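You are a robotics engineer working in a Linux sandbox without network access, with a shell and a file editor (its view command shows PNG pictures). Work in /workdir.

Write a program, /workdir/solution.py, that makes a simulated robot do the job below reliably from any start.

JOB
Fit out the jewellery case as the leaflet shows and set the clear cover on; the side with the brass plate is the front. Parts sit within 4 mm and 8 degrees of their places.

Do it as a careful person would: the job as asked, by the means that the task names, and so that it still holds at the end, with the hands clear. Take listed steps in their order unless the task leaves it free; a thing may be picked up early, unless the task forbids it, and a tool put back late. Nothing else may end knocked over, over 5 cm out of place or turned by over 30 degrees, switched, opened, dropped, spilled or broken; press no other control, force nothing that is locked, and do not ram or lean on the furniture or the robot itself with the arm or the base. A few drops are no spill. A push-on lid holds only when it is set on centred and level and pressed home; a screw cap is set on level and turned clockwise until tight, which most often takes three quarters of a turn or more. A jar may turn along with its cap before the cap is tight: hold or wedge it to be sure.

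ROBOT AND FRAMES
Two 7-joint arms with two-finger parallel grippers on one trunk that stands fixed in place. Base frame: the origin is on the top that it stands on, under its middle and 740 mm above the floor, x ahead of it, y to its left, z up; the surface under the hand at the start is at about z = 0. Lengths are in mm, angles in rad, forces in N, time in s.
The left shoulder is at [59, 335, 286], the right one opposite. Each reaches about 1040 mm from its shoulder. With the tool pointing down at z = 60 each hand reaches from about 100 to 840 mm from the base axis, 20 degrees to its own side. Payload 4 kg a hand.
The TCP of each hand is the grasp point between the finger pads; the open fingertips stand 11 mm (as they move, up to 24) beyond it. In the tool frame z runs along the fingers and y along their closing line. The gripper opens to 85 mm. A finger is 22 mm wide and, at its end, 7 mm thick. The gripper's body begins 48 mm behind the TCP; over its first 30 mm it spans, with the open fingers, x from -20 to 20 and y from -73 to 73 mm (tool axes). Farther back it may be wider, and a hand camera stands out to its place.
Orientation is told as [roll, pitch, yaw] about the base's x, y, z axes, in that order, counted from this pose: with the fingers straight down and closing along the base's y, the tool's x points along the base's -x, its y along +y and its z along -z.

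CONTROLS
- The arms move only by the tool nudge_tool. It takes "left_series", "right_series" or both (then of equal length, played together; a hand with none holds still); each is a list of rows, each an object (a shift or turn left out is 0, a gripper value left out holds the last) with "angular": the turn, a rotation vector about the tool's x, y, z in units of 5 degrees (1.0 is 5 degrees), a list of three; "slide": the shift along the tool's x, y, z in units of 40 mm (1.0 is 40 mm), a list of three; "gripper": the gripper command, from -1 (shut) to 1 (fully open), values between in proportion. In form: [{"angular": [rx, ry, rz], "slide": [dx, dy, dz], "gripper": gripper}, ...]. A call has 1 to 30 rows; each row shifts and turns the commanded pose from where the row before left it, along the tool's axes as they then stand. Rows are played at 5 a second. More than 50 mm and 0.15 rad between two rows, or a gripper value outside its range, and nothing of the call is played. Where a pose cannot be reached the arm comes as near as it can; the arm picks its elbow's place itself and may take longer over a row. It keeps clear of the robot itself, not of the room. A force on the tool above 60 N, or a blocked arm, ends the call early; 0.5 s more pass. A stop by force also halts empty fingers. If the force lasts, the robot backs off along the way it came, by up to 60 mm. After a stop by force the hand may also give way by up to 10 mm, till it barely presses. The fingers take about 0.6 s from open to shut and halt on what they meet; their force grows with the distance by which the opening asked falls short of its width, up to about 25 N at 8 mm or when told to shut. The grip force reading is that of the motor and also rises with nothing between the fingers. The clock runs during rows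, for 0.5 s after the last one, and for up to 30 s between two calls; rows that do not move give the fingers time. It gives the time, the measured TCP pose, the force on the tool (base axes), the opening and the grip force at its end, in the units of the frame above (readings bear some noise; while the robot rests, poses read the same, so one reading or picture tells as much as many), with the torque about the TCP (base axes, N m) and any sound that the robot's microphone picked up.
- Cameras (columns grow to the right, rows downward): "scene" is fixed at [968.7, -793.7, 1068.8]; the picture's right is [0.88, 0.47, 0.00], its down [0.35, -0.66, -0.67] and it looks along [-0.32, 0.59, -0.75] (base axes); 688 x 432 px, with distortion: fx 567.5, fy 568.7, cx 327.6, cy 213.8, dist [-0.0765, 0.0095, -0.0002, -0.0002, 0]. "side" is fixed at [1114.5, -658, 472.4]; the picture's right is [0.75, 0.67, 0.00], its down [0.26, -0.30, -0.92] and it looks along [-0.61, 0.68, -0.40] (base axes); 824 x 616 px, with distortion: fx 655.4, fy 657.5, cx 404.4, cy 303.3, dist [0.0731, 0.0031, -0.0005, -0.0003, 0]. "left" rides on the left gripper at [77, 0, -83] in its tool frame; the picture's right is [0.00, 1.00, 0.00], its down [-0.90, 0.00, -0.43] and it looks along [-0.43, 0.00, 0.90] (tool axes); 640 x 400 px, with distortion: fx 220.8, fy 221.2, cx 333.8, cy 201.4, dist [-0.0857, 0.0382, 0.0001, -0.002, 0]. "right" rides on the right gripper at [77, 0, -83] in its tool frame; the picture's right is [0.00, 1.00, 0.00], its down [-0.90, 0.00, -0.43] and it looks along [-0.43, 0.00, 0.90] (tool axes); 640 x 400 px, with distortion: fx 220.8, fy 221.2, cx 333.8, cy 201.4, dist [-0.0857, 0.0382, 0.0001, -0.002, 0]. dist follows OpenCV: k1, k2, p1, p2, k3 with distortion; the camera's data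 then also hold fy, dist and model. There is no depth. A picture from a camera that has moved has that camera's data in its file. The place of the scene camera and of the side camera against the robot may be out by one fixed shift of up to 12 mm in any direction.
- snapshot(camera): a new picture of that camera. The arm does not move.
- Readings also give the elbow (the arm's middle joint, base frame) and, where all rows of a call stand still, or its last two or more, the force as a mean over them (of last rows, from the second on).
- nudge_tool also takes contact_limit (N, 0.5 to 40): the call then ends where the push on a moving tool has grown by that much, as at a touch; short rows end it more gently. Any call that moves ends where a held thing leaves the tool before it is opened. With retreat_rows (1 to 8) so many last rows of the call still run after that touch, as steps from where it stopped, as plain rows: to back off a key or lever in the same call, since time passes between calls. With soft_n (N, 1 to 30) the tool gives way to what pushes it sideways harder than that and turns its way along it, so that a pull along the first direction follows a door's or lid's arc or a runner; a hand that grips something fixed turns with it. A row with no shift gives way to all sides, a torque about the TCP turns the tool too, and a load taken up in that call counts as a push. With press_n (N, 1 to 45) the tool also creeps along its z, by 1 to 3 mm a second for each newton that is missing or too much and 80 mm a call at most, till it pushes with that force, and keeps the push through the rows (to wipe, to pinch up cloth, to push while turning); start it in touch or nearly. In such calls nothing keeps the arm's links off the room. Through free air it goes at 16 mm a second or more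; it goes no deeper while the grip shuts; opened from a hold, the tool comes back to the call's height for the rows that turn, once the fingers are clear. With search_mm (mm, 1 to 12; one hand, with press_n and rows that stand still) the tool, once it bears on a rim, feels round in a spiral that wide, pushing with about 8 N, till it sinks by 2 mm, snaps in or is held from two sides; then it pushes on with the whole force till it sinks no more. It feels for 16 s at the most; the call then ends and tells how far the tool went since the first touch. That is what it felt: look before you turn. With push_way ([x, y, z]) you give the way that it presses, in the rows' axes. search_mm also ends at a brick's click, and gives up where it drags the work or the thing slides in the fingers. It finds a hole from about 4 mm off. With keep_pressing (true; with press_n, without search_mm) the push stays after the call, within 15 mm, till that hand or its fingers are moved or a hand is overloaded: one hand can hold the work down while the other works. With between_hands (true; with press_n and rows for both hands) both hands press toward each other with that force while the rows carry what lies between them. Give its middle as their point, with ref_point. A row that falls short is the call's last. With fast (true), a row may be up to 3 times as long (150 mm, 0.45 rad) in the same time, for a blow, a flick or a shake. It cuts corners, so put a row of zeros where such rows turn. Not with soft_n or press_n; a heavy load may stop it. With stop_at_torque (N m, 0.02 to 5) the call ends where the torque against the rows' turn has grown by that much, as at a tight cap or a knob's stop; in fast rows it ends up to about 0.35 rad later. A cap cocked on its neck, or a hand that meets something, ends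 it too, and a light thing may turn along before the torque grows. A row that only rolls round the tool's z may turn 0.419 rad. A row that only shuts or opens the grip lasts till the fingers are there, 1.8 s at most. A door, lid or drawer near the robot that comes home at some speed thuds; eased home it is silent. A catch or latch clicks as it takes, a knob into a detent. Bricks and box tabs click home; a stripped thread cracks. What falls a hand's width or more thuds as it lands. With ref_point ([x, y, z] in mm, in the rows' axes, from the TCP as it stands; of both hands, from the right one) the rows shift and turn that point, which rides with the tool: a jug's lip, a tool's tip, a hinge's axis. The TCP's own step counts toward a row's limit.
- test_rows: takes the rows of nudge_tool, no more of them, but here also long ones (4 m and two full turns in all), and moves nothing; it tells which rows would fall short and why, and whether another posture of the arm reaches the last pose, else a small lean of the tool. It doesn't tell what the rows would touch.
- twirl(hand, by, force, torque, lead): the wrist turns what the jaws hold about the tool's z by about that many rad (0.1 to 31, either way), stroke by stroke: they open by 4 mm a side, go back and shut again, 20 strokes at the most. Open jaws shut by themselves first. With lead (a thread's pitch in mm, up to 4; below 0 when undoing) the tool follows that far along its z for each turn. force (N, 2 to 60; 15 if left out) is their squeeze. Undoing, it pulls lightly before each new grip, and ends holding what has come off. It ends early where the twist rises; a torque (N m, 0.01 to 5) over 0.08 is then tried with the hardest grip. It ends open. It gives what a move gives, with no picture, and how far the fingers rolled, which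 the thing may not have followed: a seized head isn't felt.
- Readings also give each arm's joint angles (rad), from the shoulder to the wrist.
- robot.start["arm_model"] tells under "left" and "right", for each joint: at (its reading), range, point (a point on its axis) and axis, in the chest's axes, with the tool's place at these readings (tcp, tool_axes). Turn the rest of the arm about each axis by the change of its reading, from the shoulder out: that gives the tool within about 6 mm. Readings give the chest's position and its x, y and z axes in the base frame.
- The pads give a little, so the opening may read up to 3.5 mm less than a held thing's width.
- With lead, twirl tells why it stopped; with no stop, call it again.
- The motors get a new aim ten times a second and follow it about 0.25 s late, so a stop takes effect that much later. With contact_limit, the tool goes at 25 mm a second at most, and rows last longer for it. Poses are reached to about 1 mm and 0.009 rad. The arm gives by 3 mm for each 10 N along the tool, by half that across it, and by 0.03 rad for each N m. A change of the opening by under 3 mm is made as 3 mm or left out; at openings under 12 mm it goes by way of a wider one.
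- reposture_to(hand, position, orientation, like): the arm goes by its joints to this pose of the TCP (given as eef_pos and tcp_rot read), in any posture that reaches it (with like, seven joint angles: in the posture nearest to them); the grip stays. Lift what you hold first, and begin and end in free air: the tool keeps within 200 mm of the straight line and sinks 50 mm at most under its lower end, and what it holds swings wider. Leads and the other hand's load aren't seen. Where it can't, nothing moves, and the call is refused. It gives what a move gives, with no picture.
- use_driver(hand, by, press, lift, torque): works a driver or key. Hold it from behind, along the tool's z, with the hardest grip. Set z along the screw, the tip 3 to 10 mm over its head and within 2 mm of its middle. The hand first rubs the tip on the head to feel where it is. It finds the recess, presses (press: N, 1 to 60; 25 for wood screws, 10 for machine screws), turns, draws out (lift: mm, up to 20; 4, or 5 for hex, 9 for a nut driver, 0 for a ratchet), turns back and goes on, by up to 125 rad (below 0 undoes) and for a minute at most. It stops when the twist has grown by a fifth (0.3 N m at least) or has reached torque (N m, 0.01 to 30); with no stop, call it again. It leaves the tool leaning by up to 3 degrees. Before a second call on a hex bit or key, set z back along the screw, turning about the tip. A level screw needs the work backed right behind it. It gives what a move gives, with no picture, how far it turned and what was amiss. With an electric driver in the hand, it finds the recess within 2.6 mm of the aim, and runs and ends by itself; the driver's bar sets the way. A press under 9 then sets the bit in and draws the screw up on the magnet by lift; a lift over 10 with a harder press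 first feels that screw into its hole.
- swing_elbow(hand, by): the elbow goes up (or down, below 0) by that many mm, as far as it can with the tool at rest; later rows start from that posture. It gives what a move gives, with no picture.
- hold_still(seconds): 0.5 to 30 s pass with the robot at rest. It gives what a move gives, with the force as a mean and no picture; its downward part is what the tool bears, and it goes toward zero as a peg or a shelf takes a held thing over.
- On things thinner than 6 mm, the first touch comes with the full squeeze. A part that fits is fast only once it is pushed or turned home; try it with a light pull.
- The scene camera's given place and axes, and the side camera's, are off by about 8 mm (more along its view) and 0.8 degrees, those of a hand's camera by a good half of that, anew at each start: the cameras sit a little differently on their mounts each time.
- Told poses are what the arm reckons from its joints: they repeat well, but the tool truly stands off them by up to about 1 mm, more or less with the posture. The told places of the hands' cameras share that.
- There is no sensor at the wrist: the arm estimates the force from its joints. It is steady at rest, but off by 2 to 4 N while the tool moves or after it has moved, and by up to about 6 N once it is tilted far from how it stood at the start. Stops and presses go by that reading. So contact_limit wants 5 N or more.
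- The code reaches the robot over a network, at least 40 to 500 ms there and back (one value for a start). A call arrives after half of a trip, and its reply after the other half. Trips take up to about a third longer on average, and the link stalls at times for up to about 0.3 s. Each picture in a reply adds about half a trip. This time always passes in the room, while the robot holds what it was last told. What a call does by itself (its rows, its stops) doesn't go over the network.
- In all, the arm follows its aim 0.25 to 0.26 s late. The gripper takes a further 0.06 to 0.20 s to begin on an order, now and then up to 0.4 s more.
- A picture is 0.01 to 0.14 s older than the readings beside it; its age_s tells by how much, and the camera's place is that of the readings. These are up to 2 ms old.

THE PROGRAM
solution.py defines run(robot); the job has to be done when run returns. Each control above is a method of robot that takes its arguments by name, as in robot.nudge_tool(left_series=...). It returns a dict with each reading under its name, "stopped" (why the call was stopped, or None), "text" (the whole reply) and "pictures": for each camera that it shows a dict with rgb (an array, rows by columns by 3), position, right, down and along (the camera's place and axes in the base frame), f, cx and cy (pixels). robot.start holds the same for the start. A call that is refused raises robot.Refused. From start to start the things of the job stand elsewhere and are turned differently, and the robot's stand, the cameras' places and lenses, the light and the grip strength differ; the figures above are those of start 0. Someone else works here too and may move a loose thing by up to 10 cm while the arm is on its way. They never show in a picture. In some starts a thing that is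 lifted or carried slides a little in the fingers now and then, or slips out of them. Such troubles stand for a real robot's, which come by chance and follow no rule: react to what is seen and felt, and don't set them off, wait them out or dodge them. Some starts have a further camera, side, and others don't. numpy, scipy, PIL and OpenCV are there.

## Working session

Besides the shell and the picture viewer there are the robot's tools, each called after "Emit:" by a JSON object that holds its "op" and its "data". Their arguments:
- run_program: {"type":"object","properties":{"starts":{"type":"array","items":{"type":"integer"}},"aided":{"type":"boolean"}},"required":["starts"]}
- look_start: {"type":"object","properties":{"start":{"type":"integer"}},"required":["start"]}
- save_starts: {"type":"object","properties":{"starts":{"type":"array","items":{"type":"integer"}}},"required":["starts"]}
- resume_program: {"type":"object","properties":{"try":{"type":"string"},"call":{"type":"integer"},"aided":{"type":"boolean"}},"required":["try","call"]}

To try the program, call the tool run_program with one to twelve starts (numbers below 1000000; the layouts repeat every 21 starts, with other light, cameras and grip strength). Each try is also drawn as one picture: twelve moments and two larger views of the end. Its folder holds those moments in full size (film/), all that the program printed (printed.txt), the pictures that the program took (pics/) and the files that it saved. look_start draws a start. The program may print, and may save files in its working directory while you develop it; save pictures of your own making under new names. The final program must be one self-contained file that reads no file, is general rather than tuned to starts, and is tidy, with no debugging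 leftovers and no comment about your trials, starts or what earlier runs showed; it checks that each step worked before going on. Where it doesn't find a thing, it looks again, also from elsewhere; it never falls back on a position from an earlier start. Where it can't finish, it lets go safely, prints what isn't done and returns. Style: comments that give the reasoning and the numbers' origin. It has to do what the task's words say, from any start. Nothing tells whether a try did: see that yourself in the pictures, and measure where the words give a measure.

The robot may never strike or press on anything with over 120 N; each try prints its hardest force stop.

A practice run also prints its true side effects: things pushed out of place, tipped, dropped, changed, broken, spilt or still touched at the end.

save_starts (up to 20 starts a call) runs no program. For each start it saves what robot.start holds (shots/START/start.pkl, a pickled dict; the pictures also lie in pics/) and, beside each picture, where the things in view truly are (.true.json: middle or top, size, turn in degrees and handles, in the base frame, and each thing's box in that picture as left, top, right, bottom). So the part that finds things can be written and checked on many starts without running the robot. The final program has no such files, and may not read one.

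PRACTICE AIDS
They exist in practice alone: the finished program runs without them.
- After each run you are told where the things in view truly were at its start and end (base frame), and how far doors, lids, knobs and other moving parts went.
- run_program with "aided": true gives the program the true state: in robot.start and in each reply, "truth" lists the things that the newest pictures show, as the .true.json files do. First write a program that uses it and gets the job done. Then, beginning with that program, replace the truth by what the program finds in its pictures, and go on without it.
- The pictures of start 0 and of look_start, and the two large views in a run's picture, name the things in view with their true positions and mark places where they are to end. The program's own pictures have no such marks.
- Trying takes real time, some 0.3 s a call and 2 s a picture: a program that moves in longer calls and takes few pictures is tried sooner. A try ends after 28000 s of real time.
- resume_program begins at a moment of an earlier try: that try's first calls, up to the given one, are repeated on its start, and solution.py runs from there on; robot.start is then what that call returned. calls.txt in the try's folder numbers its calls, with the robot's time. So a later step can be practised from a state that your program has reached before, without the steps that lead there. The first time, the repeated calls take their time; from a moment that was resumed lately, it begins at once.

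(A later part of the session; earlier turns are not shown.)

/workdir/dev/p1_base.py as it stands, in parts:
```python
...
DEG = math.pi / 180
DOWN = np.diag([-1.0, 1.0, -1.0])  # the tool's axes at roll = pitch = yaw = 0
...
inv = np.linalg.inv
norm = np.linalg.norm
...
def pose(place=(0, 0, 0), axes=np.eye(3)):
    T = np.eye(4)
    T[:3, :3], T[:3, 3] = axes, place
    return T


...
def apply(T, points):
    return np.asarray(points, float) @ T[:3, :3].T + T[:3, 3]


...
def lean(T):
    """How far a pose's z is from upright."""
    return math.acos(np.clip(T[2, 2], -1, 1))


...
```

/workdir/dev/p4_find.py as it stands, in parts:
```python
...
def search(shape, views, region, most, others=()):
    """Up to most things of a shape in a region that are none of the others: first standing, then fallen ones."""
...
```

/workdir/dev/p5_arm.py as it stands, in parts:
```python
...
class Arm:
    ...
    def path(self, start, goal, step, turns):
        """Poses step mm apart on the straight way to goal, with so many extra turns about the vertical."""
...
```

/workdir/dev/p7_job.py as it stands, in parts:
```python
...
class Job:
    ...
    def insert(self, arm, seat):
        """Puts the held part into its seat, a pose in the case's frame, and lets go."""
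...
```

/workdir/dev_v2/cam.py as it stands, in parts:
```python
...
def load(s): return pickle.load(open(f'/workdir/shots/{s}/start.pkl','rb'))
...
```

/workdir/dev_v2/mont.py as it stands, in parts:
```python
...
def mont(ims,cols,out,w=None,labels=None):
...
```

```bash
cd /workdir; for r in 22 26 28 33 44 59; do echo "#### $r"; grep -E "watched|SLID" runs/017_start$r/log.txt | awk '/SLID/{print prev " SLID"; prev="";next} {if(prev!="")print prev; prev=$0} END{print prev}' | sed -E 's/ +/ /g; s/watched //; s/\[([0-9.]+) [^]]*\]/\1/' | cut -c1-150 | awk '{print}' | grep -E "SLID|tilt [0-9]+/([3-9]|[1-9][0-9])" | head -40; done
```

```text
#### 22
515 1626s ring cone 0.65 <5.2 -0.0 -2.4|-0.0 -9.9 0.0> ERR(4 -1 3|-1 tilt 10/0) SLID
518 1632s ring cone 0.58 <-0.1 -0.0 -0.5|-0.0 -0.5 -0.0> ERR(3 -1 4|-1 tilt 1/10)
526 1671s ring cone 0.82 <-4.1 0.0 3.9|0.0 17.6 -0.0> ERR(0 -1 1|-1 tilt 18/17) SLID
640 2112s watch pillow 0.48 <-1.3 -0.0 -2.4|0.0 -4.5 0.0> ERR(0 -3 2|1 tilt 4/1) SLID
643 2118s watch pillow 0.61 <-0.9 -0.0 -2.2|-0.0 5.0 0.0> ERR(0 -3 4|0 tilt 5/5) SLID
652 2133s watch pillow 0.67 <0.2 -0.0 -0.1|-0.0 -3.3 0.0> ERR(0 -3 5|0 tilt 3/0) SLID
655 2138s watch pillow 0.54 <-0.3 0.0 -0.0|-0.0 3.3 -0.0> ERR(-0 -3 5|0 tilt 3/3) SLID
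696 2308s watch pillow 0.49 <2.6 -0.0 3.4|-0.0 -3.6 0.0> ERR(1 2 -4|1 tilt 4/2) SLID
699 2314s watch pillow 0.48 <-2.8 0.0 -0.3|-0.0 5.8 -0.0> ERR(1 2 -2|1 tilt 6/4) SLID
702 2321s watch pillow 0.44 <1.8 -0.0 0.8|0.0 -2.5 0.0> ERR(0 2 -3|1 tilt 2/3)
#### 26
168 573s ring roll 0.67 <3.3 0.0 -0.4|-0.0 -3.6 0.0> ERR(1 1 -0|-0 tilt 4/1) SLID
171 578s ring roll 0.71 <-1.8 0.0 1.5|-0.0 4.2 0.0> ERR(-0 2 -1|-0 tilt 4/4) SLID
174 584s ring roll 0.72 <1.8 -0.0 -0.7|0.0 -4.8 -0.0> ERR(-1 2 -1|-1 tilt 5/1) SLID
268 943s ring roll 0.94 <2.2 0.0 0.0|0.0 -3.5 0.0> ERR(0 -1 -1|-0 tilt 6/2) SLID
273 953s ring roll 0.92 <0.1 -0.0 0.4|0.0 1.2 -0.0> ERR(2 -1 -1|-1 tilt 1/4)
315 1118s ring roll 0.97 <3.2 -0.0 0.3|0.0 -3.8 -0.0> ERR(1 -2 -2|-1 tilt 6/3) SLID
319 1126s ring roll 0.96 <-0.7 -0.0 1.5|0.0 0.3 -0.1> ERR(1 -1 -1|-1 tilt 1/3)
322 1133s ring roll 0.99 <-0.9 -0.0 1.7|-0.0 1.2 -0.1> ERR(1 -1 -1|-1 tilt 1/3)
325 1139s ring roll 0.96 <-1.2 -0.0 1.9|0.0 2.0 -0.1> ERR(1 -1 -1|-1 tilt 2/3)
430 1545s ring roll 0.97 <4.5 0.0 -3.0|0.0 -1.6 0.0> ERR(2 -2 -2|-0 tilt 3/3) SLID
435 1555s ring roll 0.94 <-2.2 -0.0 3.9|0.0 -1.9 -0.0> ERR(1 -1 -1|0 tilt 2/2) SLID
438 1561s ring roll 0.97 <-0.1 -0.0 0.5|0.0 1.1 -0.0> ERR(1 -1 -2|-0 tilt 1/3)
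441 1567s ring roll 0.94 <-0.4 -0.0 0.4|0.0 2.1 -0.0> ERR(1 -1 -2|0 tilt 2/3)
444 1573s ring roll 0.95 <0.1 -0.0 1.1|0.0 1.4 -0.0> ERR(1 -1 -2|-1 tilt 2/4)
#### 28
142 486s short divider 0.76 <-5.4 -0.0 -1.1|-0.0 0.1 -0.0> ERR(-4 -0 1|-0 tilt 0/0) SLID
153 527s short divider 0.87 <2.7 -0.0 -0.2|0.0 3.3 -0.0> ERR(-1 -0 1|-0 tilt 3/3) SLID
164 569s short divider 0.76 <-4.5 -0.0 -0.3|0.0 -0.6 -0.0> ERR(-6 -1 1|-0 tilt 1/1) SLID
167 574s short divider 0.90 <4.4 -0.0 -0.4|0.0 -0.0 -0.0> ERR(-2 -1 1|-0 tilt 0/0) SLID
#### 33
175 602s ring roll 0.81 <0.1 0.0 -2.7|0.0 -4.0 -0.0> ERR(-1 -2 1|1 tilt 4/2) SLID
178 608s ring roll 0.82 <-2.5 0.0 0.1|0.0 9.4 0.1> ERR(0 -2 1|1 tilt 10/5) SLID
181 614s ring roll 0.70 <2.0 0.0 1.0|0.0 -6.0 -0.0> ERR(-1 -1 0|1 tilt 6/6) SLID
536 2011s ring cone 0.80 <4.2 0.0 -1.8|-0.0 -2.5 -0.0> ERR(1 0 3|0 tilt 2/0) SLID
566 2128s watch pillow 0.55 <-1.1 0.0 1.8|0.0 -4.9 -0.0> ERR(0 3 -1|-1 tilt 5/1) SLID
569 2134s watch pillow 0.54 <-2.1 0.0 0.7|-0.0 5.4 0.0> ERR(-0 2 -3|-0 tilt 5/5) SLID
#### 44
70 296s long divider 0.92 <-0.0 -0.1 0.9|0.0 -3.9 -0.0> ERR(-0 -0 -1|0 tilt 3/3) SLID
103 410s short divider 0.81 <6.8 0.0 -1.0|0.0 -0.0 0.0> ERR(0 -6 1|-0 tilt 0/0) SLID
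106 416s short divider 0.93 <-5.4 -0.0 -2.2|0.0 0.2 0.0> ERR(-0 0 1|0 tilt 0/0) SLID
135 512s short divider 0.84 <-4.3 0.0 -0.8|-0.0 0.1 0.0> ERR(0 5 1|0 tilt 0/0) SLID
138 518s short divider 0.95 <4.4 -0.0 -0.3|-0.0 0.1 -0.0> ERR(-0 0 1|-0 tilt 0/0) SLID
141 525s short divider 0.81 <-4.8 0.0 -0.1|-0.0 -0.1 0.0> ERR(-0 6 0|0 tilt 0/0) SLID
144 531s short divider 0.95 <5.0 -0.0 0.3|-0.0 0.2 0.0> ERR(-1 1 1|-0 tilt 0/0) SLID
147 537s short divider 0.78 <-5.1 0.0 -0.2|-0.0 -0.2 0.0> ERR(-0 6 1|0 tilt 0/0) SLID
150 544s short divider 0.99 <5.4 0.0 0.5|-0.0 0.0 0.0> ERR(1 1 1|0 tilt 1/1) SLID
191 723s short divider 0.92 <-4.5 0.0 -0.7|-0.0 0.1 -0.0> ERR(0 5 0|-1 tilt 0/0) SLID
194 729s short divider 0.96 <5.2 -0.0 1.1|-0.0 0.1 0.0> ERR(1 1 -0|-1 tilt 0/1) SLID
197 736s short divider 0.81 <-4.2 0.0 -1.7|-0.0 -0.0 0.0> ERR(-1 5 1|-0 tilt 0/1) SLID
210 843s short divider 0.90 <4.2 -0.0 0.7|0.0 11.4 0.0> ERR(0 -0 1|0 tilt 11/11) SLID
#### 59
392 1322s ring roll 0.96 <3.3 0.0 0.7|0.0 -3.4 0.0> ERR(2 -1 1|0 tilt 4/2) SLID
501 1667s ring roll 0.81 <0.2 -0.0 0.3|-0.0 -3.3 -0.0> ERR(-1 1 -0|1 tilt 3/0) SLID
590 1970s ring cone 0.66 <1.6 0.0 -2.1|0.0 2.9 -0.0> ERR(0 1 4|-0 tilt 3/8) SLID
593 1975s ring cone 0.66 <-2.9 0.0 -3.2|-0.0 1.6 -0.1> ERR(-1 1 7|0 tilt 2/5) SLID
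596 1980s ring cone 0.73 <1.5 -0.0 5.2|-0.0 3.6 0.0> ERR(-0 1 1|0 tilt 4/3) SLID
599 1986s ring cone 0.51 <2.5 0.0 -2.8|0.0 -7.1 0.0> ERR(2 1 3|-0 tilt 7/1) SLID
602 1992s ring cone 0.66 <-1.6 0.0 -5.5|0.0 -1.2 -0.0> ERR(0 1 9|-0 tilt 1/7) SLID
605 1998s ring cone 0.60 <2.6 -0.0 6.1|0.0 1.9 0.0> ERR(2 1 3|0 tilt 2/8) SLID
649 2174s ring cone 0.68 <0.2 0.0 -4.6|0.0 -3.6 -0.0> ERR(-1 -0 7|-0 tilt 4/0) SLID
652 2180s ring cone 0.55 <2.6 0.0 4.8|0.0 -2.4 0.0> ERR(1 1 3|0 tilt 3/3) SLID
655 2185s ring cone 0.63 <6.2 0.0 -8.7|0.0 -12.9 -0.0> ERR(4 0 11|-0 tilt 13/6) SLID
696 2350s ring cone 0.75 <-1.1 0.0 1.3|0.0 2.9 -0.0> ERR(-1 0 -1|-1 tilt 3/0) SLID
699 2357s ring cone 0.70 <-0.3 0.0 -4.6|0.0 -3.5 -0.0> ERR(-2 1 5|-1 tilt 3/3) SLID
702 2364s ring cone 0.66 <4.4 -0.0 2.0|0.0 -5.6 -0.0> ERR(2 0 2|-1 tilt 6/1) SLID
705 2371s ring cone 0.64 <0.8 0.0 -2.2|0.0 -3.2 0.0> ERR(2 0 4|-1 tilt 4/6) SLID
708 2379s ring cone 0.73 <-2.4 0.0 4.2|0.0 8.4 0.1> ERR(1 1 0|-0 tilt 8/10) SLID
711 2387s ring cone 0.71 <2.2 0.0 -1.5|0.0 -4.6 -0.0> ERR(2 1 2|-0 tilt 5/1) SLID
755 2555s ring cone 0.69 <-1.6 0.0 -3.9|0.0 -0.0 0.0> ERR(-2 0 5|0 tilt 0/0) SLID
758 2560s ring cone 0.90 <2.0 0.0 5.4|0.0 1.4 0.0> ERR(-0 1 -0|-0 tilt 1/0) SLID
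761 2565s ring cone 0.65 <2.5 0.0 -3.3|0.0 -6.0 0.0> ERR(2 0 3|-0 tilt 6/1) SLID
764 2571s ring cone 0.55 <6.3 0.0 -6.0|-0.0 -13.4 -0.0> ERR(7 1 8|0 tilt 13/5) SLID
809 2739s ring cone 0.45 <-2.0 0.0 -3.7|0.0 -0.1 -0.0> ERR(-2 0 5|0 tilt 0/0) SLID
812 2746s ring cone 0.69 <6.1 -0.0 2.1|0.0 -8.6 0.0> ERR(3 1 2|-0 tilt 9/0) SLID
815 2753s ring cone 0.58 <-2.5 0.0 1.6|0.0 6.2 0.0> ERR(0 0 2|1 tilt 6/9) SLID
818 2761s ring cone 0.75 <-0.9 0.0 0.8|0.0 2.0 0.0> ERR(0 -0 1|-0 tilt 2/3)
```

```bash
cd /workdir; grep -v "    try" runs/017_start26/log.txt | sed -n '/==== 4 ring roll/,/==== 5 ring roll/p' | cut -c1-200
```

```text
154 527s ==== 4 ring roll
154 527s   plan 11.88 
154 527s   plan 15.47 
154 527s   plan 14.03 
160 541s inspect ring roll <667.7 -30.4 24.4|-0.0 0.0 5.9> 0.66 was <668.0 -30.8 24.4|0.0 -0.0 5.2> ERR(-0 1 -1|1 tilt 0/0)
160 543s   again <667.7 -30.5 24.4|-0.0 0.0 6.0> 0.66 ERR(-0 1 -1|1 tilt 0/0)
160 543s     pic s045 view 60
160 543s     pic s046 view 61
160 543s     pic s047 view 62
160 543s   plan 11.86 
164 553s gripped ring roll 45.20 34.4 <667.1 -30.6 53.8|179.8 0.3 -83.9> [-1.2 -0.6 -1.8]
165 555s   in hand 0.86 moved <0.8 1.6 0.0|-0.0 0.0 -1.3> ERR(1 2 -1|-0 tilt 0/1)
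165 555s     pic s048 view 63
166 561s   watch <566.6 71.4 117.1|-157.8 12.2 -12.7> 0.86 -7.08
168 573s   watched ring roll [0.67 0.65 0.73 0.57 0.70] <3.3 0.0 -0.4|-0.0 -3.6 0.0> ERR(1 1 -0|-0 tilt 4/1)
168 573s     pic s049 view 64
168 573s   SLID
169 574s   case 0.76 <-0.1 0.1 0.0|0.1 -0.1 -0.1> ERR(0 1 0|-0 tilt 0/0)
169 574s   held 0.82 <-0.6 0.7 -0.0|0.0 0.0 0.4> ERR(1 1 -0|-0 tilt 4/1)
169 574s     pic s050 view 65
169 574s   miss <0.9 -3.0 20.2|3.5 0.2 0.2>
171 578s   watched ring roll [0.71 0.73 0.73 0.74 0.85] <-1.8 0.0 1.5|-0.0 4.2 0.0> ERR(-0 2 -1|-0 tilt 4/4)
171 578s     pic s051 view 66
171 578s   SLID
172 580s   case 0.70 <-0.1 -0.3 -0.1|0.0 0.0 -0.0> ERR(0 1 0|-0 tilt 0/0)
172 580s   held 0.58 <-0.8 1.4 0.0|0.0 -0.0 0.4> ERR(-1 1 -2|0 tilt 4/4)
172 580s     pic s052 view 67
172 580s   miss <0.1 0.9 -1.6|-4.1 -0.2 0.5>
174 584s   watched ring roll [0.72 0.75 0.75 0.62 0.58] <1.8 -0.0 -0.7|0.0 -4.8 -0.0> ERR(-1 2 -1|-1 tilt 5/1)
174 584s     pic s053 view 68
174 584s   SLID
175 586s   case 0.78 <0.1 0.3 -0.2|0.0 0.0 0.0> ERR(0 1 -0|-0 tilt 0/0)
175 586s   held 0.70 <-0.9 0.7 -0.0|0.0 0.0 0.5> ERR(1 1 -1|-0 tilt 5/1)
175 586s     pic s054 view 69
175 586s   miss <-0.8 -0.8 0.8|4.7 0.1 -0.1>
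176 598s STOP stopped in row 26 (left hand): the force on the tool changed by as much as was asked <604.4 171.7 60.0|179.8 -3.7 6.4> 45.20 [-1.3 -0.9  0.2]
176 598s   inserted, short by 0.08 [-1.3 -0.9  0.2] 45.20
179 605s not there <166.3 -613.7 22.3|22.2 -12.2 12.7> [ 0.7  0.8  0.7  0.9 -0.9  1.6 -0.5] [0.81 1.44 -0.71]
187 626s   case 0.86 <-0.0 -0.0 0.3|-0.1 0.1 0.1> ERR(0 1 0|-0 tilt 0/0)
187 626s   check 0.83 0.92 <0.2 0.5 -0.0|0.0 -0.0 -0.5> ERR(-1 2 -0|0 tilt 0/0)
187 626s     pic s055 view 70
187 626s     pic s056 view 71
187 626s     pic s057 view 72
187 626s ==== 5 ring roll
```

```bash
cd /workdir; cat dev/mont.py; cat dev/dv.py; grep -A1 -E "watched ring cone" runs/017_start59/log.txt | head -12;  grep -A1 -E "watched watch pillow" runs/017_start22/log.txt | head -6
```

```text
import sys,cv2,numpy as np
def mont(ims,cols,out,w=None,labels=None):
    h0=max(i.shape[0] for i in ims); w0=max(i.shape[1] for i in ims)
    if w: h0=int(h0*w/w0); 
    rows=(len(ims)+cols-1)//cols
    W=w or w0
    M=np.zeros((rows*h0,cols*W,3),np.uint8)
    for k,i in enumerate(ims):
        if i.ndim==2: i=cv2.cvtColor(i,cv2.COLOR_GRAY2BGR)
        if w: 
            s=min(W/i.shape[1],h0/i.shape[0]); i=cv2.resize(i,None,fx=s,fy=s,interpolation=cv2.INTER_AREA if s<1 else cv2.INTER_CUBIC)[:h0,:W]
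        i=i.copy()
        if labels: cv2.putText(i,str(labels[k]),(4,16),0,0.55,(0,255,255),2)
        M[k//cols*h0:k//cols*h0+i.shape[0],k%cols*W:k%cols*W+i.shape[1]]=i
    cv2.imwrite(out,M)
if __name__=='__main__':
    out,cols,w=sys.argv[1],int(sys.argv[2]),int(sys.argv[3])
    mont([cv2.imread(f) for f in sys.argv[4:]],cols,out,w or None,[f.split('/')[-1][:-4] for f in sys.argv[4:]])
# dev helpers: load collected data as Views, draw overlays
import pickle,glob,os,sys,time
exec(''.join(open(f).read() for f in sorted(glob.glob('/workdir/dev/p[0-9]_*.py'))))
from mont import mont
np.set_printoptions(suppress=True,linewidth=200,precision=2)
RUNS=sorted(os.path.dirname(f).split('/')[-1] for f in glob.glob('/workdir/runs/009*/data.pkl'))
def tpose(t,dz=0): return shift(*t['centre'])@shift(z=dz)@turn(z=t['yaw']*DEG)
def loadrun(r,cal=True):
    d=pickle.load(open(f'/workdir/runs/{r}/data.pkl','rb'));eyes={'left':Eye(),'right':Eye()};V=[]
    for p in d['pics']:
        v=View(p,eyes[p['hand']],p['tool'],p['gap']);v.tag=p['tag'];v.hand=p['hand'];V.append(v)
    for p in d['pics']:
        if cal and 'fix' in p and abs(p['fix']-np.eye(4)).max()>0: eyes[p['hand']].fix=p['fix'];eyes[p['hand']].doubt=1.5
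    f=f'/workdir/runs/{r}/cal.pkl'
    if cal and os.path.exists(f):
        c=pickle.load(open(f,'rb'))
        for h in eyes: eyes[h].fix=c[h];eyes[h].doubt=1.5
    return V,eyes,d['truth']
def draw(v,items,z=2,crop=None,gam=.8,mask=False,reach=2):
    im=(255*(v.rgb/255)**gam)[:,:,::-1].astype(np.uint8)
    if mask:
        g=np.stack(np.meshgrid(np.arange(640.),np.arange(400.)),-1);im[~v.free(g),1]+=50
    x0=y0=0
    if crop:
        sh,T=items[0];q=v.project(apply(T,(sh.low+sh.high)/2));x0=int(np.clip(q[0]-crop[0]/2,0,640-crop[0]));y0=int(np.clip(q[1]-crop[1]/2,0,400-crop[1]));im=im[y0:y0+crop[1],x0:x0+crop[0]]
    im=cv2.resize(im,None,fx=z,fy=z,interpolation=cv2.INTER_CUBIC)
    for sh,T in items:
        P,n,off,st=find_edges(v,sh,T,reach);q=v.project(apply(T,sh.points[P]))
        for a,o,s in zip(q,off,st):
            a=((a-[x0,y0]+.5)*z).astype(int);cv2.circle(im,tuple(a.tolist()),1 if z>2 else 0,(0,255,0) if s>5 and abs(o)<1 else (0,0,255),-1)
    return im

def note(*a): pass
def show(*a): pass
def P(x,y,z,a,b,c): return pose((x,y,z),Rotation.from_euler('xyz',(a,b,c),degrees=True).as_matrix())
def F(a): return '<%.1f %.1f %.1f|%.1f %.1f %.1f>'%(*a[:3,3],*Rotation.from_matrix(a[:3,:3]).as_euler('xyz',degrees=True))
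def true(*a): return ''
_SH={s.name:s for s,_ in STEPS}
def fakejob(run,call):
    st=pickle.load(open(f'/workdir/runs/{run}/ck.pkl','rb'))[call]
    class R: start=st['start']
    job=Job(R);job.case=Thing(CASE,st['case']);job.back=st['back'];job.loose=[Thing(_SH[n],T) for n,T in st['loose']];job.seated=[(_SH[n],T) for n,T in st['seated']]
    return job
579 1932s   watched ring cone [0.88 0.48 0.88 0.46 0.56] <0.5 0.0 0.1|0.0 -0.0 -0.0> ERR(-0 1 1|-0 tilt 0/0)
579 1932s     pic s135 view 202
--
582 1937s   watched ring cone [0.73 0.65 0.74 0.40 0.39] <0.7 0.0 1.4|0.0 0.3 -0.0> ERR(0 0 -0|0 tilt 0/0)
582 1937s     pic s137 view 204
--
590 1970s   watched ring cone [0.66 0.66 0.68 0.44 0.49] <1.6 0.0 -2.1|0.0 2.9 -0.0> ERR(0 1 4|-0 tilt 3/8)
590 1970s     pic s140 view 207
--
593 1975s   watched ring cone [0.66 0.60 0.64 0.57 0.65] <-2.9 0.0 -3.2|-0.0 1.6 -0.1> ERR(-1 1 7|0 tilt 2/5)
593 1975s     pic s142 view 209
--
640 2112s   watched watch pillow [0.48 0.48 0.48 0.64 0.48] <-1.3 -0.0 -2.4|0.0 -4.5 0.0> ERR(0 -3 2|1 tilt 4/1)
640 2112s     pic s155 view 222
--
643 2118s   watched watch pillow [0.61 0.61 0.63 0.53 0.61] <-0.9 -0.0 -2.2|-0.0 5.0 0.0> ERR(0 -3 4|0 tilt 5/5)
643 2118s     pic s157 view 224
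--
```

```bash
cd /workdir; python3 - <<'E'
import cv2,sys
sys.path.insert(0,'dev')
from mont import mont
fs=[('26','s049'),('26','s051'),('59','s135'),('59','s140'),('22','s155'),('22','s157')]
mont([cv2.imread(f'runs/017_start{r}/{s}.jpg') for r,s in fs],2,'v/w1.png',900,[r+s for r,s in fs])
E
```

```text
(no output)
```

View /workdir/v/w1.png

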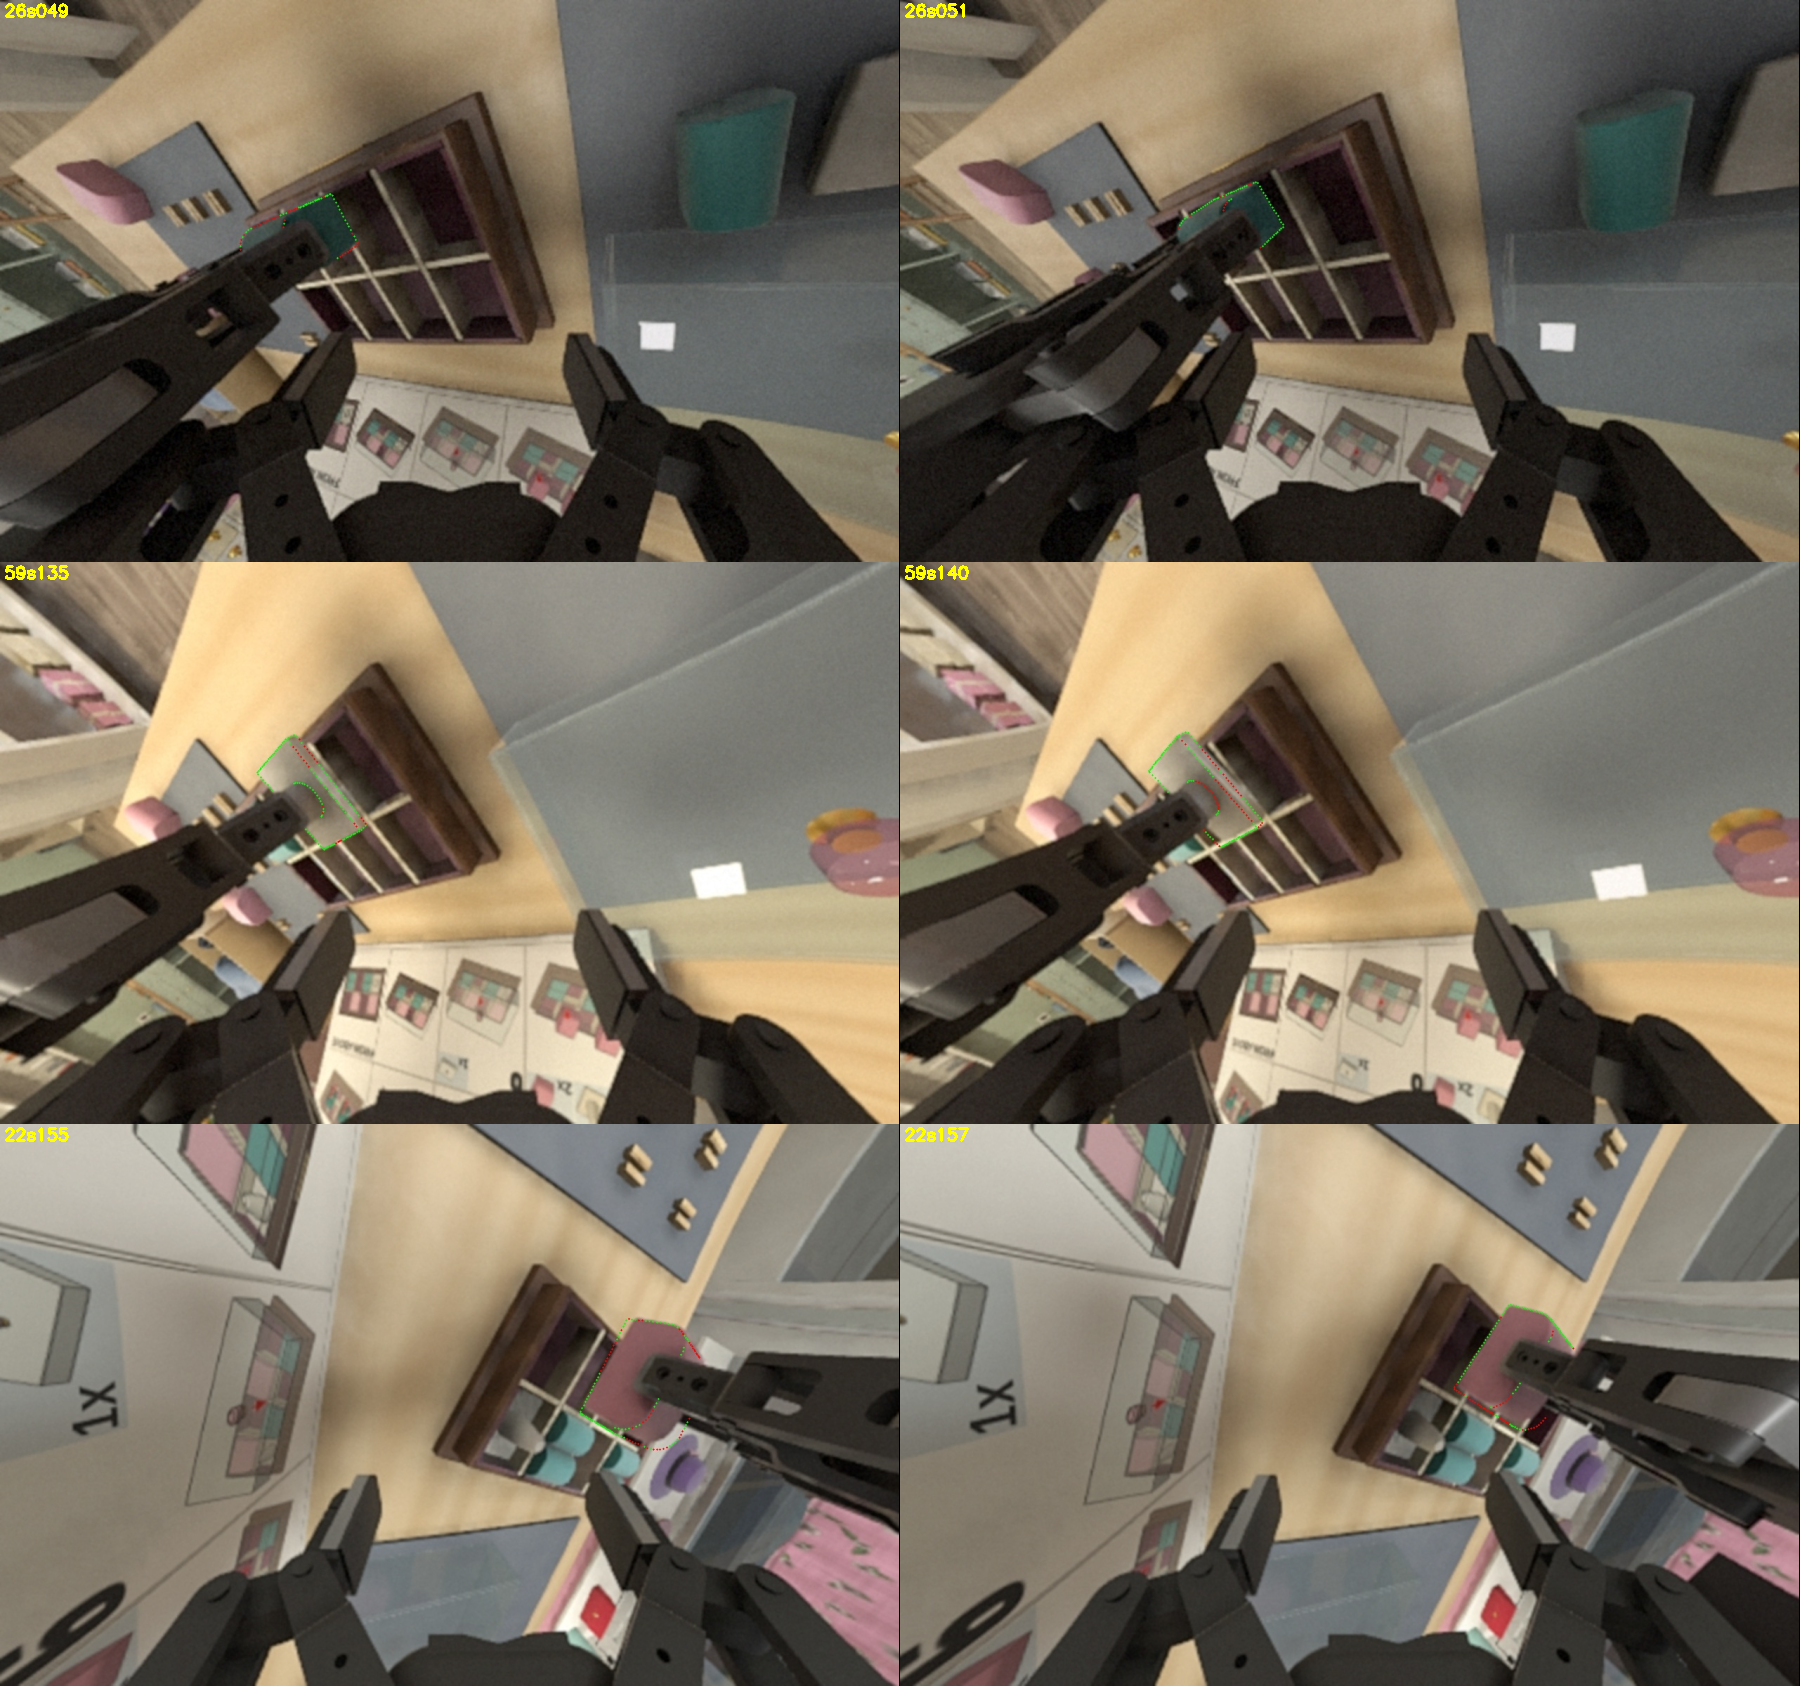

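```bash
cd /workdir; ls runs | wc -l; python3 - <<'E'
import pickle,glob
d=pickle.load(open('runs/017_start44/data.pkl','rb'))
p=d['pics'][20]; print([t for t in p['truth']][:3])
E
grep -h -E " held | in hand|gripped" runs/01[0-6]*/log.txt | grep " held " | python3 -c "
import sys,re
import numpy as np
for l in sys.stdin:
    m=re.search(r'held (\S+) <(\S+) (\S+) (\S+)\|(\S+) (\S+) (\S+)>',l)
    v=[float(x) for x in m.groups()]
    t=re.search(r'tilt (\d+)/(\d+)',l)
    if max(map(abs,v[1:4]))>1.2 or (t and abs(int(t[1])-int(t[2]))>2): print(l.strip()[:150])
" | head -70;  grep -h " held " runs/01[0-6]*/log.txt | wc -l
```

```text
53
[{'name': 'jewellery case', 'centre': [530.0, 8.0, 19.0], 'size': [234.0, 164.0, 38.0], 'yaw': -179.0, 'tilt': 0, 'foot_top_z': [0.0, 38.0]}, {'name': 'long divider', 'centre': [344.0, 251.0, 18.0], 'size': [205.0, 4.0, 24.0], 'yaw': 89.0, 'tilt': 0, 'foot_top_z': [6.0, 30.0]}, {'name': 'short divider', 'centre': [492.0, 163.0, 18.0], 'size': [135.0, 4.0, 24.0], 'yaw': 179.0, 'tilt': 0, 'foot_top_z': [6.0, 30.0]}]
143 385s   held 0.78 <-0.1 0.6 0.0|0.0 0.0 -0.9> loose 0.97 <1.5 0.2 2.1|-2.6 0.0 -0.9> ERR(2 -2 -4|-0 tilt 0/3)
145 388s   held 0.64 <-0.1 0.6 -0.0|0.0 -0.0 -0.6> loose 0.85 <1.5 -0.3 2.4|-1.1 0.0 -1.1> ERR(2 -2 -4|0 tilt 0/3)
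209 547s   held 0.96 <0.2 -0.4 -0.0|-0.0 0.0 -0.3> loose 0.97 <0.2 -1.0 2.9|-2.9 0.0 -0.5> ERR(0 0 -1|1 tilt 0/3)
211 550s   held 0.79 <0.4 -0.4 -0.0|-0.0 0.0 -0.2> loose 0.93 <0.1 -1.0 2.8|-2.5 0.0 -0.6> ERR(-0 -0 -1|1 tilt 0/3)
266Traceback (most recent call last):
  File "<string>", line 6, in <module>
    v=[float(x) for x in m.groups()]
                         ^^^^^^^^
AttributeError: 'NoneType' object has no attribute 'groups'
```

```bash
cd /workdir; cat > dev/t33.py <<'E'
from dv import *
n=0;ch=[]
for f in sorted(glob.glob('/workdir/runs/01[0-7]*/data.pkl')):
    d=pickle.load(open(f,'rb'));r=f.split('/')[-2];first={}
    for k,p in enumerate(d['pics']):
        if not p.get('truth'): continue
        h=p['hand']
        if p['gap']>50: first.pop(h,None);continue
        T=p['tool'];tip=apply(T,(0,0,25))
        t=min(p['truth'],key=lambda t:norm(tip-t['centre']))
        c=apply(inv(T),t['centre'])
        if h not in first: first[h]=(t['name'],c,t.get('tilt'),k,lean(T@pose(axes=DOWN))/DEG,False);n+=1;continue
        nm,c0,t0,k0,l0,done=first[h]
        if not done and (norm(c-c0)>2.5 or abs((t.get('tilt') or 0)-(t0 or 0))>2) :
            print(r,k0,k,nm,t['name'] if t['name']!=nm else '','c0',c0.round(0),'d',(c-c0).round(0),'tilt',t0,t.get('tilt'),'tool lean %.0f %.0f'%(l0,lean(T@pose(axes=DOWN))/DEG),'gap %.1f'%p['gap'])
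        first[h]=(nm,c0,t0,k0,l0,True)
print(n)
E
cd dev; python3 t33.py
```

```text
012_start2 52 53 ring roll  c0 [ 1.  1. 25.] d [ 0. -0. -0.] tilt 0 3 tool lean 3 0 gap 45.2
012_start2 76 77 ring roll  c0 [ 2. -0. 28.] d [-0.  0.  0.] tilt 13 3 tool lean 15 0 gap 45.2
014_start2 77 78 ring roll  c0 [ 1. -1. 29.] d [-1.  1. -1.] tilt 13 4 tool lean 15 0 gap 45.2
015_start22 41 42 short divider  c0 [21.  0. 23.] d [-1. -1.  6.] tilt 1 8 tool lean 0 0 gap 4.0
015_start26 72 73 ring roll  c0 [-0. -1. 29.] d [-1.  0. -0.] tilt 12 2 tool lean 16 20 gap 45.2
015_start40 60 61 ring roll  c0 [ 0.  1. 30.] d [-0.  1.  0.] tilt 0 3 tool lean 3 0 gap 44.9
015_start40 67 68 ring roll  c0 [-0.  1. 29.] d [-1.  0. -0.] tilt 10 1 tool lean 11 0 gap 44.9
017_start22 123 129 ring roll  c0 [-0. -0. 23.] d [-0.  1.  8.] tilt 90 90 tool lean 0 40 gap 30.4
017_start22 245 247 watch pillow  c0 [ 0. -0. 31.] d [-0. -0. -0.] tilt 10 2 tool lean 11 10 gap 37.2
017_start33 146 152 ring roll  c0 [-1.  1. 26.] d [  1.  -1. -11.] tilt 90 90 tool lean 0 10 gap 44.8
017_start33 162 163 ring roll  c0 [-0. -0. 30.] d [ 0. -0.  0.] tilt 1 6 tool lean 6 0 gap 45.2
017_start59 63 65 ring roll  c0 [ 1.  0. 30.] d [ 0. -1. -0.] tilt 12 1 tool lean 13 0 gap 45.2
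281
```

```bash
cd /workdir; cat > dev/t33.py <<'E'
from dv import *
n=0;ch=[]
for f in sorted(glob.glob('/workdir/runs/01[0-7]*/data.pkl')):
    d=pickle.load(open(f,'rb'));r=f.split('/')[-2];first={}
    for k,p in enumerate(d['pics']):
        if not p.get('truth'): continue
        h=p['hand']
        if p['gap']>50: first.pop(h,None);continue
        T=p['tool'];tip=apply(T,(0,0,25))
        t=min(p['truth'],key=lambda t:norm(tip-t['centre']))
        c=apply(inv(T),t['centre']);l=lean(T@pose(axes=DOWN))/DEG;tl=t.get('tilt') or 0
        if h not in first: n+=1
        else:
            nm,c0,t0,k0,l0=first[h]
            if norm(c-c0)>2.2 or (abs(tl-t0)>abs(l-l0)+2.5 and abs(tl-t0)>l+l0+2) :
                print(r,k0,k,nm,t['name'] if t['name']!=nm else '','c0',c0.round(0),'d',(c-c0).round(0),'tilt',t0,tl,'tool lean %.0f %.0f'%(l0,l),'gap %.1f'%p['gap'])
        first[h]=(t['name'],c,tl,k,l)
print(n)
E
cd dev; python3 t33.py
```

```text
015_start22 41 42 short divider  c0 [21.  0. 23.] d [-1. -1.  6.] tilt 1 8 tool lean 0 0 gap 4.0
015_start26 66 67 ring roll  c0 [ 1.  1. 29.] d [-1. -2.  0.] tilt 1 0 tool lean 1 0 gap 45.2
017_start22 123 129 ring roll  c0 [-0. -0. 23.] d [-0.  1.  8.] tilt 90 90 tool lean 0 40 gap 30.4
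017_start26 153 155 ring roll  c0 [ 0. -0. 28.] d [ 2. -0. -3.] tilt 1 2 tool lean 10 9 gap 45.2
017_start26 155 157 ring roll  c0 [ 2. -1. 25.] d [-2.  0.  3.] tilt 2 2 tool lean 9 11 gap 45.2
017_start28 58 59 short divider  c0 [18. -1. 23.] d [ 0.  0. -1.] tilt 0 3 tool lean 0 1 gap 4.0
017_start33 146 152 ring roll  c0 [-1.  1. 26.] d [  1.  -1. -11.] tilt 90 90 tool lean 0 10 gap 44.8
017_start44 25 26 long divider  c0 [-25.  -0.  23.] d [-1.  0. -1.] tilt 0 4 tool lean 0 0 gap 4.1
017_start44 84 85 short divider  c0 [20. -0. 22.] d [-0.  0. -2.] tilt 0 12 tool lean 0 0 gap 4.1
017_start59 205 206 ring cone  c0 [-0. -0. 24.] d [ 0.  0. -0.] tilt 0 8 tool lean 0 0 gap 20.5
281
```

```bash
cd /workdir; grep -v -E "    try|pic s" runs/017_start44/log.txt | sed -n '/==== 2 short/,$p' | cut -c1-190 | grep -v -E "watch <|  case |plan " | awk 'NR>28' | head -60
```

```text
152 549s TROUBLE the short divider could not be brought over its place
156 575s STOP stopped in row 14 (left hand): the force on the tool changed by as much as was asked <472.6 214.5 41.5|179.8 -0.2 -1.3> 4.10 [-1.9  0.2  1.6]
177 645s   find case [0.82 0.82 0.28 0.48 0.21] <-1.6 0.7 0.3|0.1 0.1 0.0> ERR(1 1 -0|-0 tilt 0/0)
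177 659s found cover <384.0 -284.6 5.0|-0.0 0.1 90.0> ERR(2 0 -1|-0 tilt 0/0)
177 659s found short divider <493.1 213.8 18.0|0.0 0.0 178.4> ERR(0 1 0|-1 tilt 0/0)
177 659s found short divider <492.4 164.2 18.0|0.0 0.0 -1.1> ERR(0 1 -0|-0 tilt 0/0)
177 659s found ring roll <541.9 -169.8 24.4|-0.0 0.0 60.3> ERR(1 0 -1|-1 tilt 0/0)
177 659s found ring roll <517.0 -391.7 24.4|-0.0 0.0 17.7> ERR(2 -1 -1|1 tilt 0/0)
177 659s found ring roll <608.7 -348.0 24.1|4.9 11.8 20.2> ERR(2 0 1|0 tilt 13/13)
177 659s found ring roll <561.7 -253.6 24.4|0.0 0.0 91.7> ERR(2 0 -1|2 tilt 0/0)
177 659s found ring cone <496.1 -284.9 6.0|-0.0 0.0 0.4> ERR(1 0 -1|0 tilt 0/0)
177 659s found watch pillow <449.4 335.1 24.4|0.0 0.0 88.5> ERR(-2 1 -1|-0 tilt 0/0)
177 659s found watch pillow <532.3 320.6 24.4|-0.0 0.0 38.7> ERR(-1 1 -1|1 tilt 0/0)
177 659s ==== 2 short divider
183 694s inspect short divider <492.6 214.3 18.0|-0.0 -0.0 178.7> 0.98 was <493.1 213.8 18.0|0.0 0.0 178.4> ERR(-0 1 0|-0 tilt 0/0)
187 704s gripped short divider 4.10 21.8 <473.8 214.8 41.0|179.7 -0.2 -1.3> [-0.4  0.9  1.1]
188 706s   in hand 1.00 moved <-0.0 0.2 0.0|-0.0 0.0 -0.2> ERR(-0 1 0|-0 tilt 0/1)
191 723s   watched short divider [0.92 0.93 0.93 0.53 0.83] <-4.5 0.0 -0.7|-0.0 0.1 -0.0> ERR(0 5 0|-1 tilt 0/0)
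191 723s   SLID
192 725s   held 0.96 <0.0 0.1 0.0|0.0 0.0 0.0> ERR(-1 5 0|-1 tilt 0/0)
192 725s   miss <4.0 -1.5 20.6|-0.1 0.3 0.5>
194 729s   watched short divider [0.96 0.96 0.97 0.48 0.53] <5.2 -0.0 1.1|-0.0 0.1 0.0> ERR(1 1 -0|-1 tilt 0/1)
194 729s   SLID
195 732s   held 1.00 <0.6 0.1 0.0|-0.0 0.0 0.0> ERR(-1 0 -1|-0 tilt 0/0)
195 732s   miss <-4.9 0.3 -1.4|-0.1 -0.2 -0.5>
197 736s   watched short divider [0.81 0.77 0.81 0.50 0.47] <-4.2 0.0 -1.7|-0.0 -0.0 0.0> ERR(-1 5 1|-0 tilt 0/1)
197 736s   SLID
198 738s   held 0.93 <-0.0 0.1 0.0|0.0 0.0 0.0> ERR(-1 5 1|0 tilt 0/1)
198 738s   miss <3.3 0.2 1.6|0.3 0.1 0.0>
200 742s   watched short divider [0.94 0.94 0.94 0.47 0.53] <3.9 -0.0 0.3|-0.0 0.0 0.0> ERR(-0 1 1|-0 tilt 0/0)
201 743s   held 0.94 <-0.1 0.1 0.0|-0.0 0.0 0.0> ERR(-1 5 1|-0 tilt 0/0)
201 744s   miss <0.4 0.0 0.6|-0.1 -0.2 0.0>
202 752s STOP stopped in row 22 (left hand): the force on the tool changed by as much as was asked <581.9 24.0 57.0|179.7 -0.5 -88.8> 4.10 [-0.8  0.5  2.9]
202 752s   inserted, short by 11.80 [-0.8  0.5  2.9] 4.10
204 800s   searched, short by 11.90 [1.8 3.8 4.6] []
210 843s   watched short divider [0.90 0.53 0.90 0.44 0.90] <4.2 -0.0 0.7|0.0 11.4 0.0> ERR(0 -0 1|0 tilt 11/11)
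210 843s   SLID
211 846s   held 1.00 <1.1 0.3 0.2|-0.0 0.0 0.1> ERR(-1 1 1|0 tilt 11/11)
211 846s   miss <-3.1 0.1 22.0|0.2 11.4 0.3>
213 852s   watched short divider [0.96 0.96 0.96 0.63 0.49] <-0.5 -0.0 0.2|-0.0 0.1 0.0> ERR(-1 0 1|-0 tilt 0/1)
215 864s not there <71.1 -482.2 -0.3|-13.3 -7.4 -119.3> [ 0.3  0.3 -0.5  1.5  0.4  1.2  1.2] [1.27 1.15 1.35]
216 867s not there <71.2 -482.1 0.0|-13.3 -7.4 -119.3> [ 0.3  0.3 -0.5  1.5  0.4  1.2  1.2] [1.27 1.15 1.35]
217 870s not there <71.2 -482.1 0.0|-13.3 -7.4 -119.3> [ 0.3  0.3 -0.5  1.5  0.4  1.2  1.2] [1.27 1.15 1.35]
217 870s TROUBLE the right arm fell short of its goal
219 879s not there <71.2 -482.1 0.0|-13.3 -7.4 -119.3> [ 0.3  0.3 -0.5  1.5  0.4  1.2  1.2] [1.27 1.15 1.35]
220 882s not there <71.2 -482.1 0.0|-13.3 -7.4 -119.3> [ 0.3  0.3 -0.5  1.5  0.4  1.2  1.2] [1.27 1.15 1.35]
221 885s not there <71.2 -482.1 0.0|-13.3 -7.4 -119.3> [ 0.3  0.3 -0.5  1.5  0.4  1.2  1.2] [1.27 1.15 1.35]
221 885s TROUBLE the right arm fell short of its goal
223 892s not there <71.2 -482.1 0.0|-13.3 -7.4 -119.3> [ 0.3  0.3 -0.5  1.5  0.4  1.2  1.2] [1.27 1.15 1.35]
224 895s not there <71.2 -482.1 0.0|-13.3 -7.4 -119.3> [ 0.3  0.3 -0.5  1.5  0.4  1.2  1.2] [1.27 1.15 1.35]
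225 898s not there <71.2 -482.1 0.0|-13.3 -7.4 -119.3> [ 0.3  0.3 -0.5  1.5  0.4  1.2  1.2] [1.27 1.15 1.35]
225 898s TROUBLE the right arm fell short of its goal
227 905s not there <71.2 -482.1 0.0|-13.3 -7.4 -119.3> [ 0.3  0.3 -0.5  1.5  0.4  1.2  1.2] [1.27 1.15 1.35]
228 908s not there <71.2 -482.1 0.0|-13.3 -7.4 -119.3> [ 0.3  0.3 -0.5  1.5  0.4  1.2  1.2] [1.27 1.15 1.35]
229 912s not there <71.2 -482.1 0.0|-13.3 -7.4 -119.3> [ 0.3  0.3 -0.5  1.5  0.4  1.2  1.2] [1.27 1.15 1.35]
229 912s TROUBLE the right arm fell short of its goal
231 918s not there <71.2 -482.1 0.0|-13.3 -7.4 -119.3> [ 0.3  0.3 -0.5  1.5  0.4  1.2  1.2] [1.27 1.15 1.35]
232 920s not there <71.2 -482.1 0.0|-13.3 -7.4 -119.3> [ 0.3  0.3 -0.5  1.5  0.4  1.2  1.2] [1.27 1.15 1.35]
233 923s not there <71.2 -482.1 0.0|-13.3 -7.4 -119.3> [ 0.3  0.3 -0.5  1.5  0.4  1.2  1.2] [1.27 1.15 1.35]
233 923s TROUBLE the right arm fell short of its goal
```

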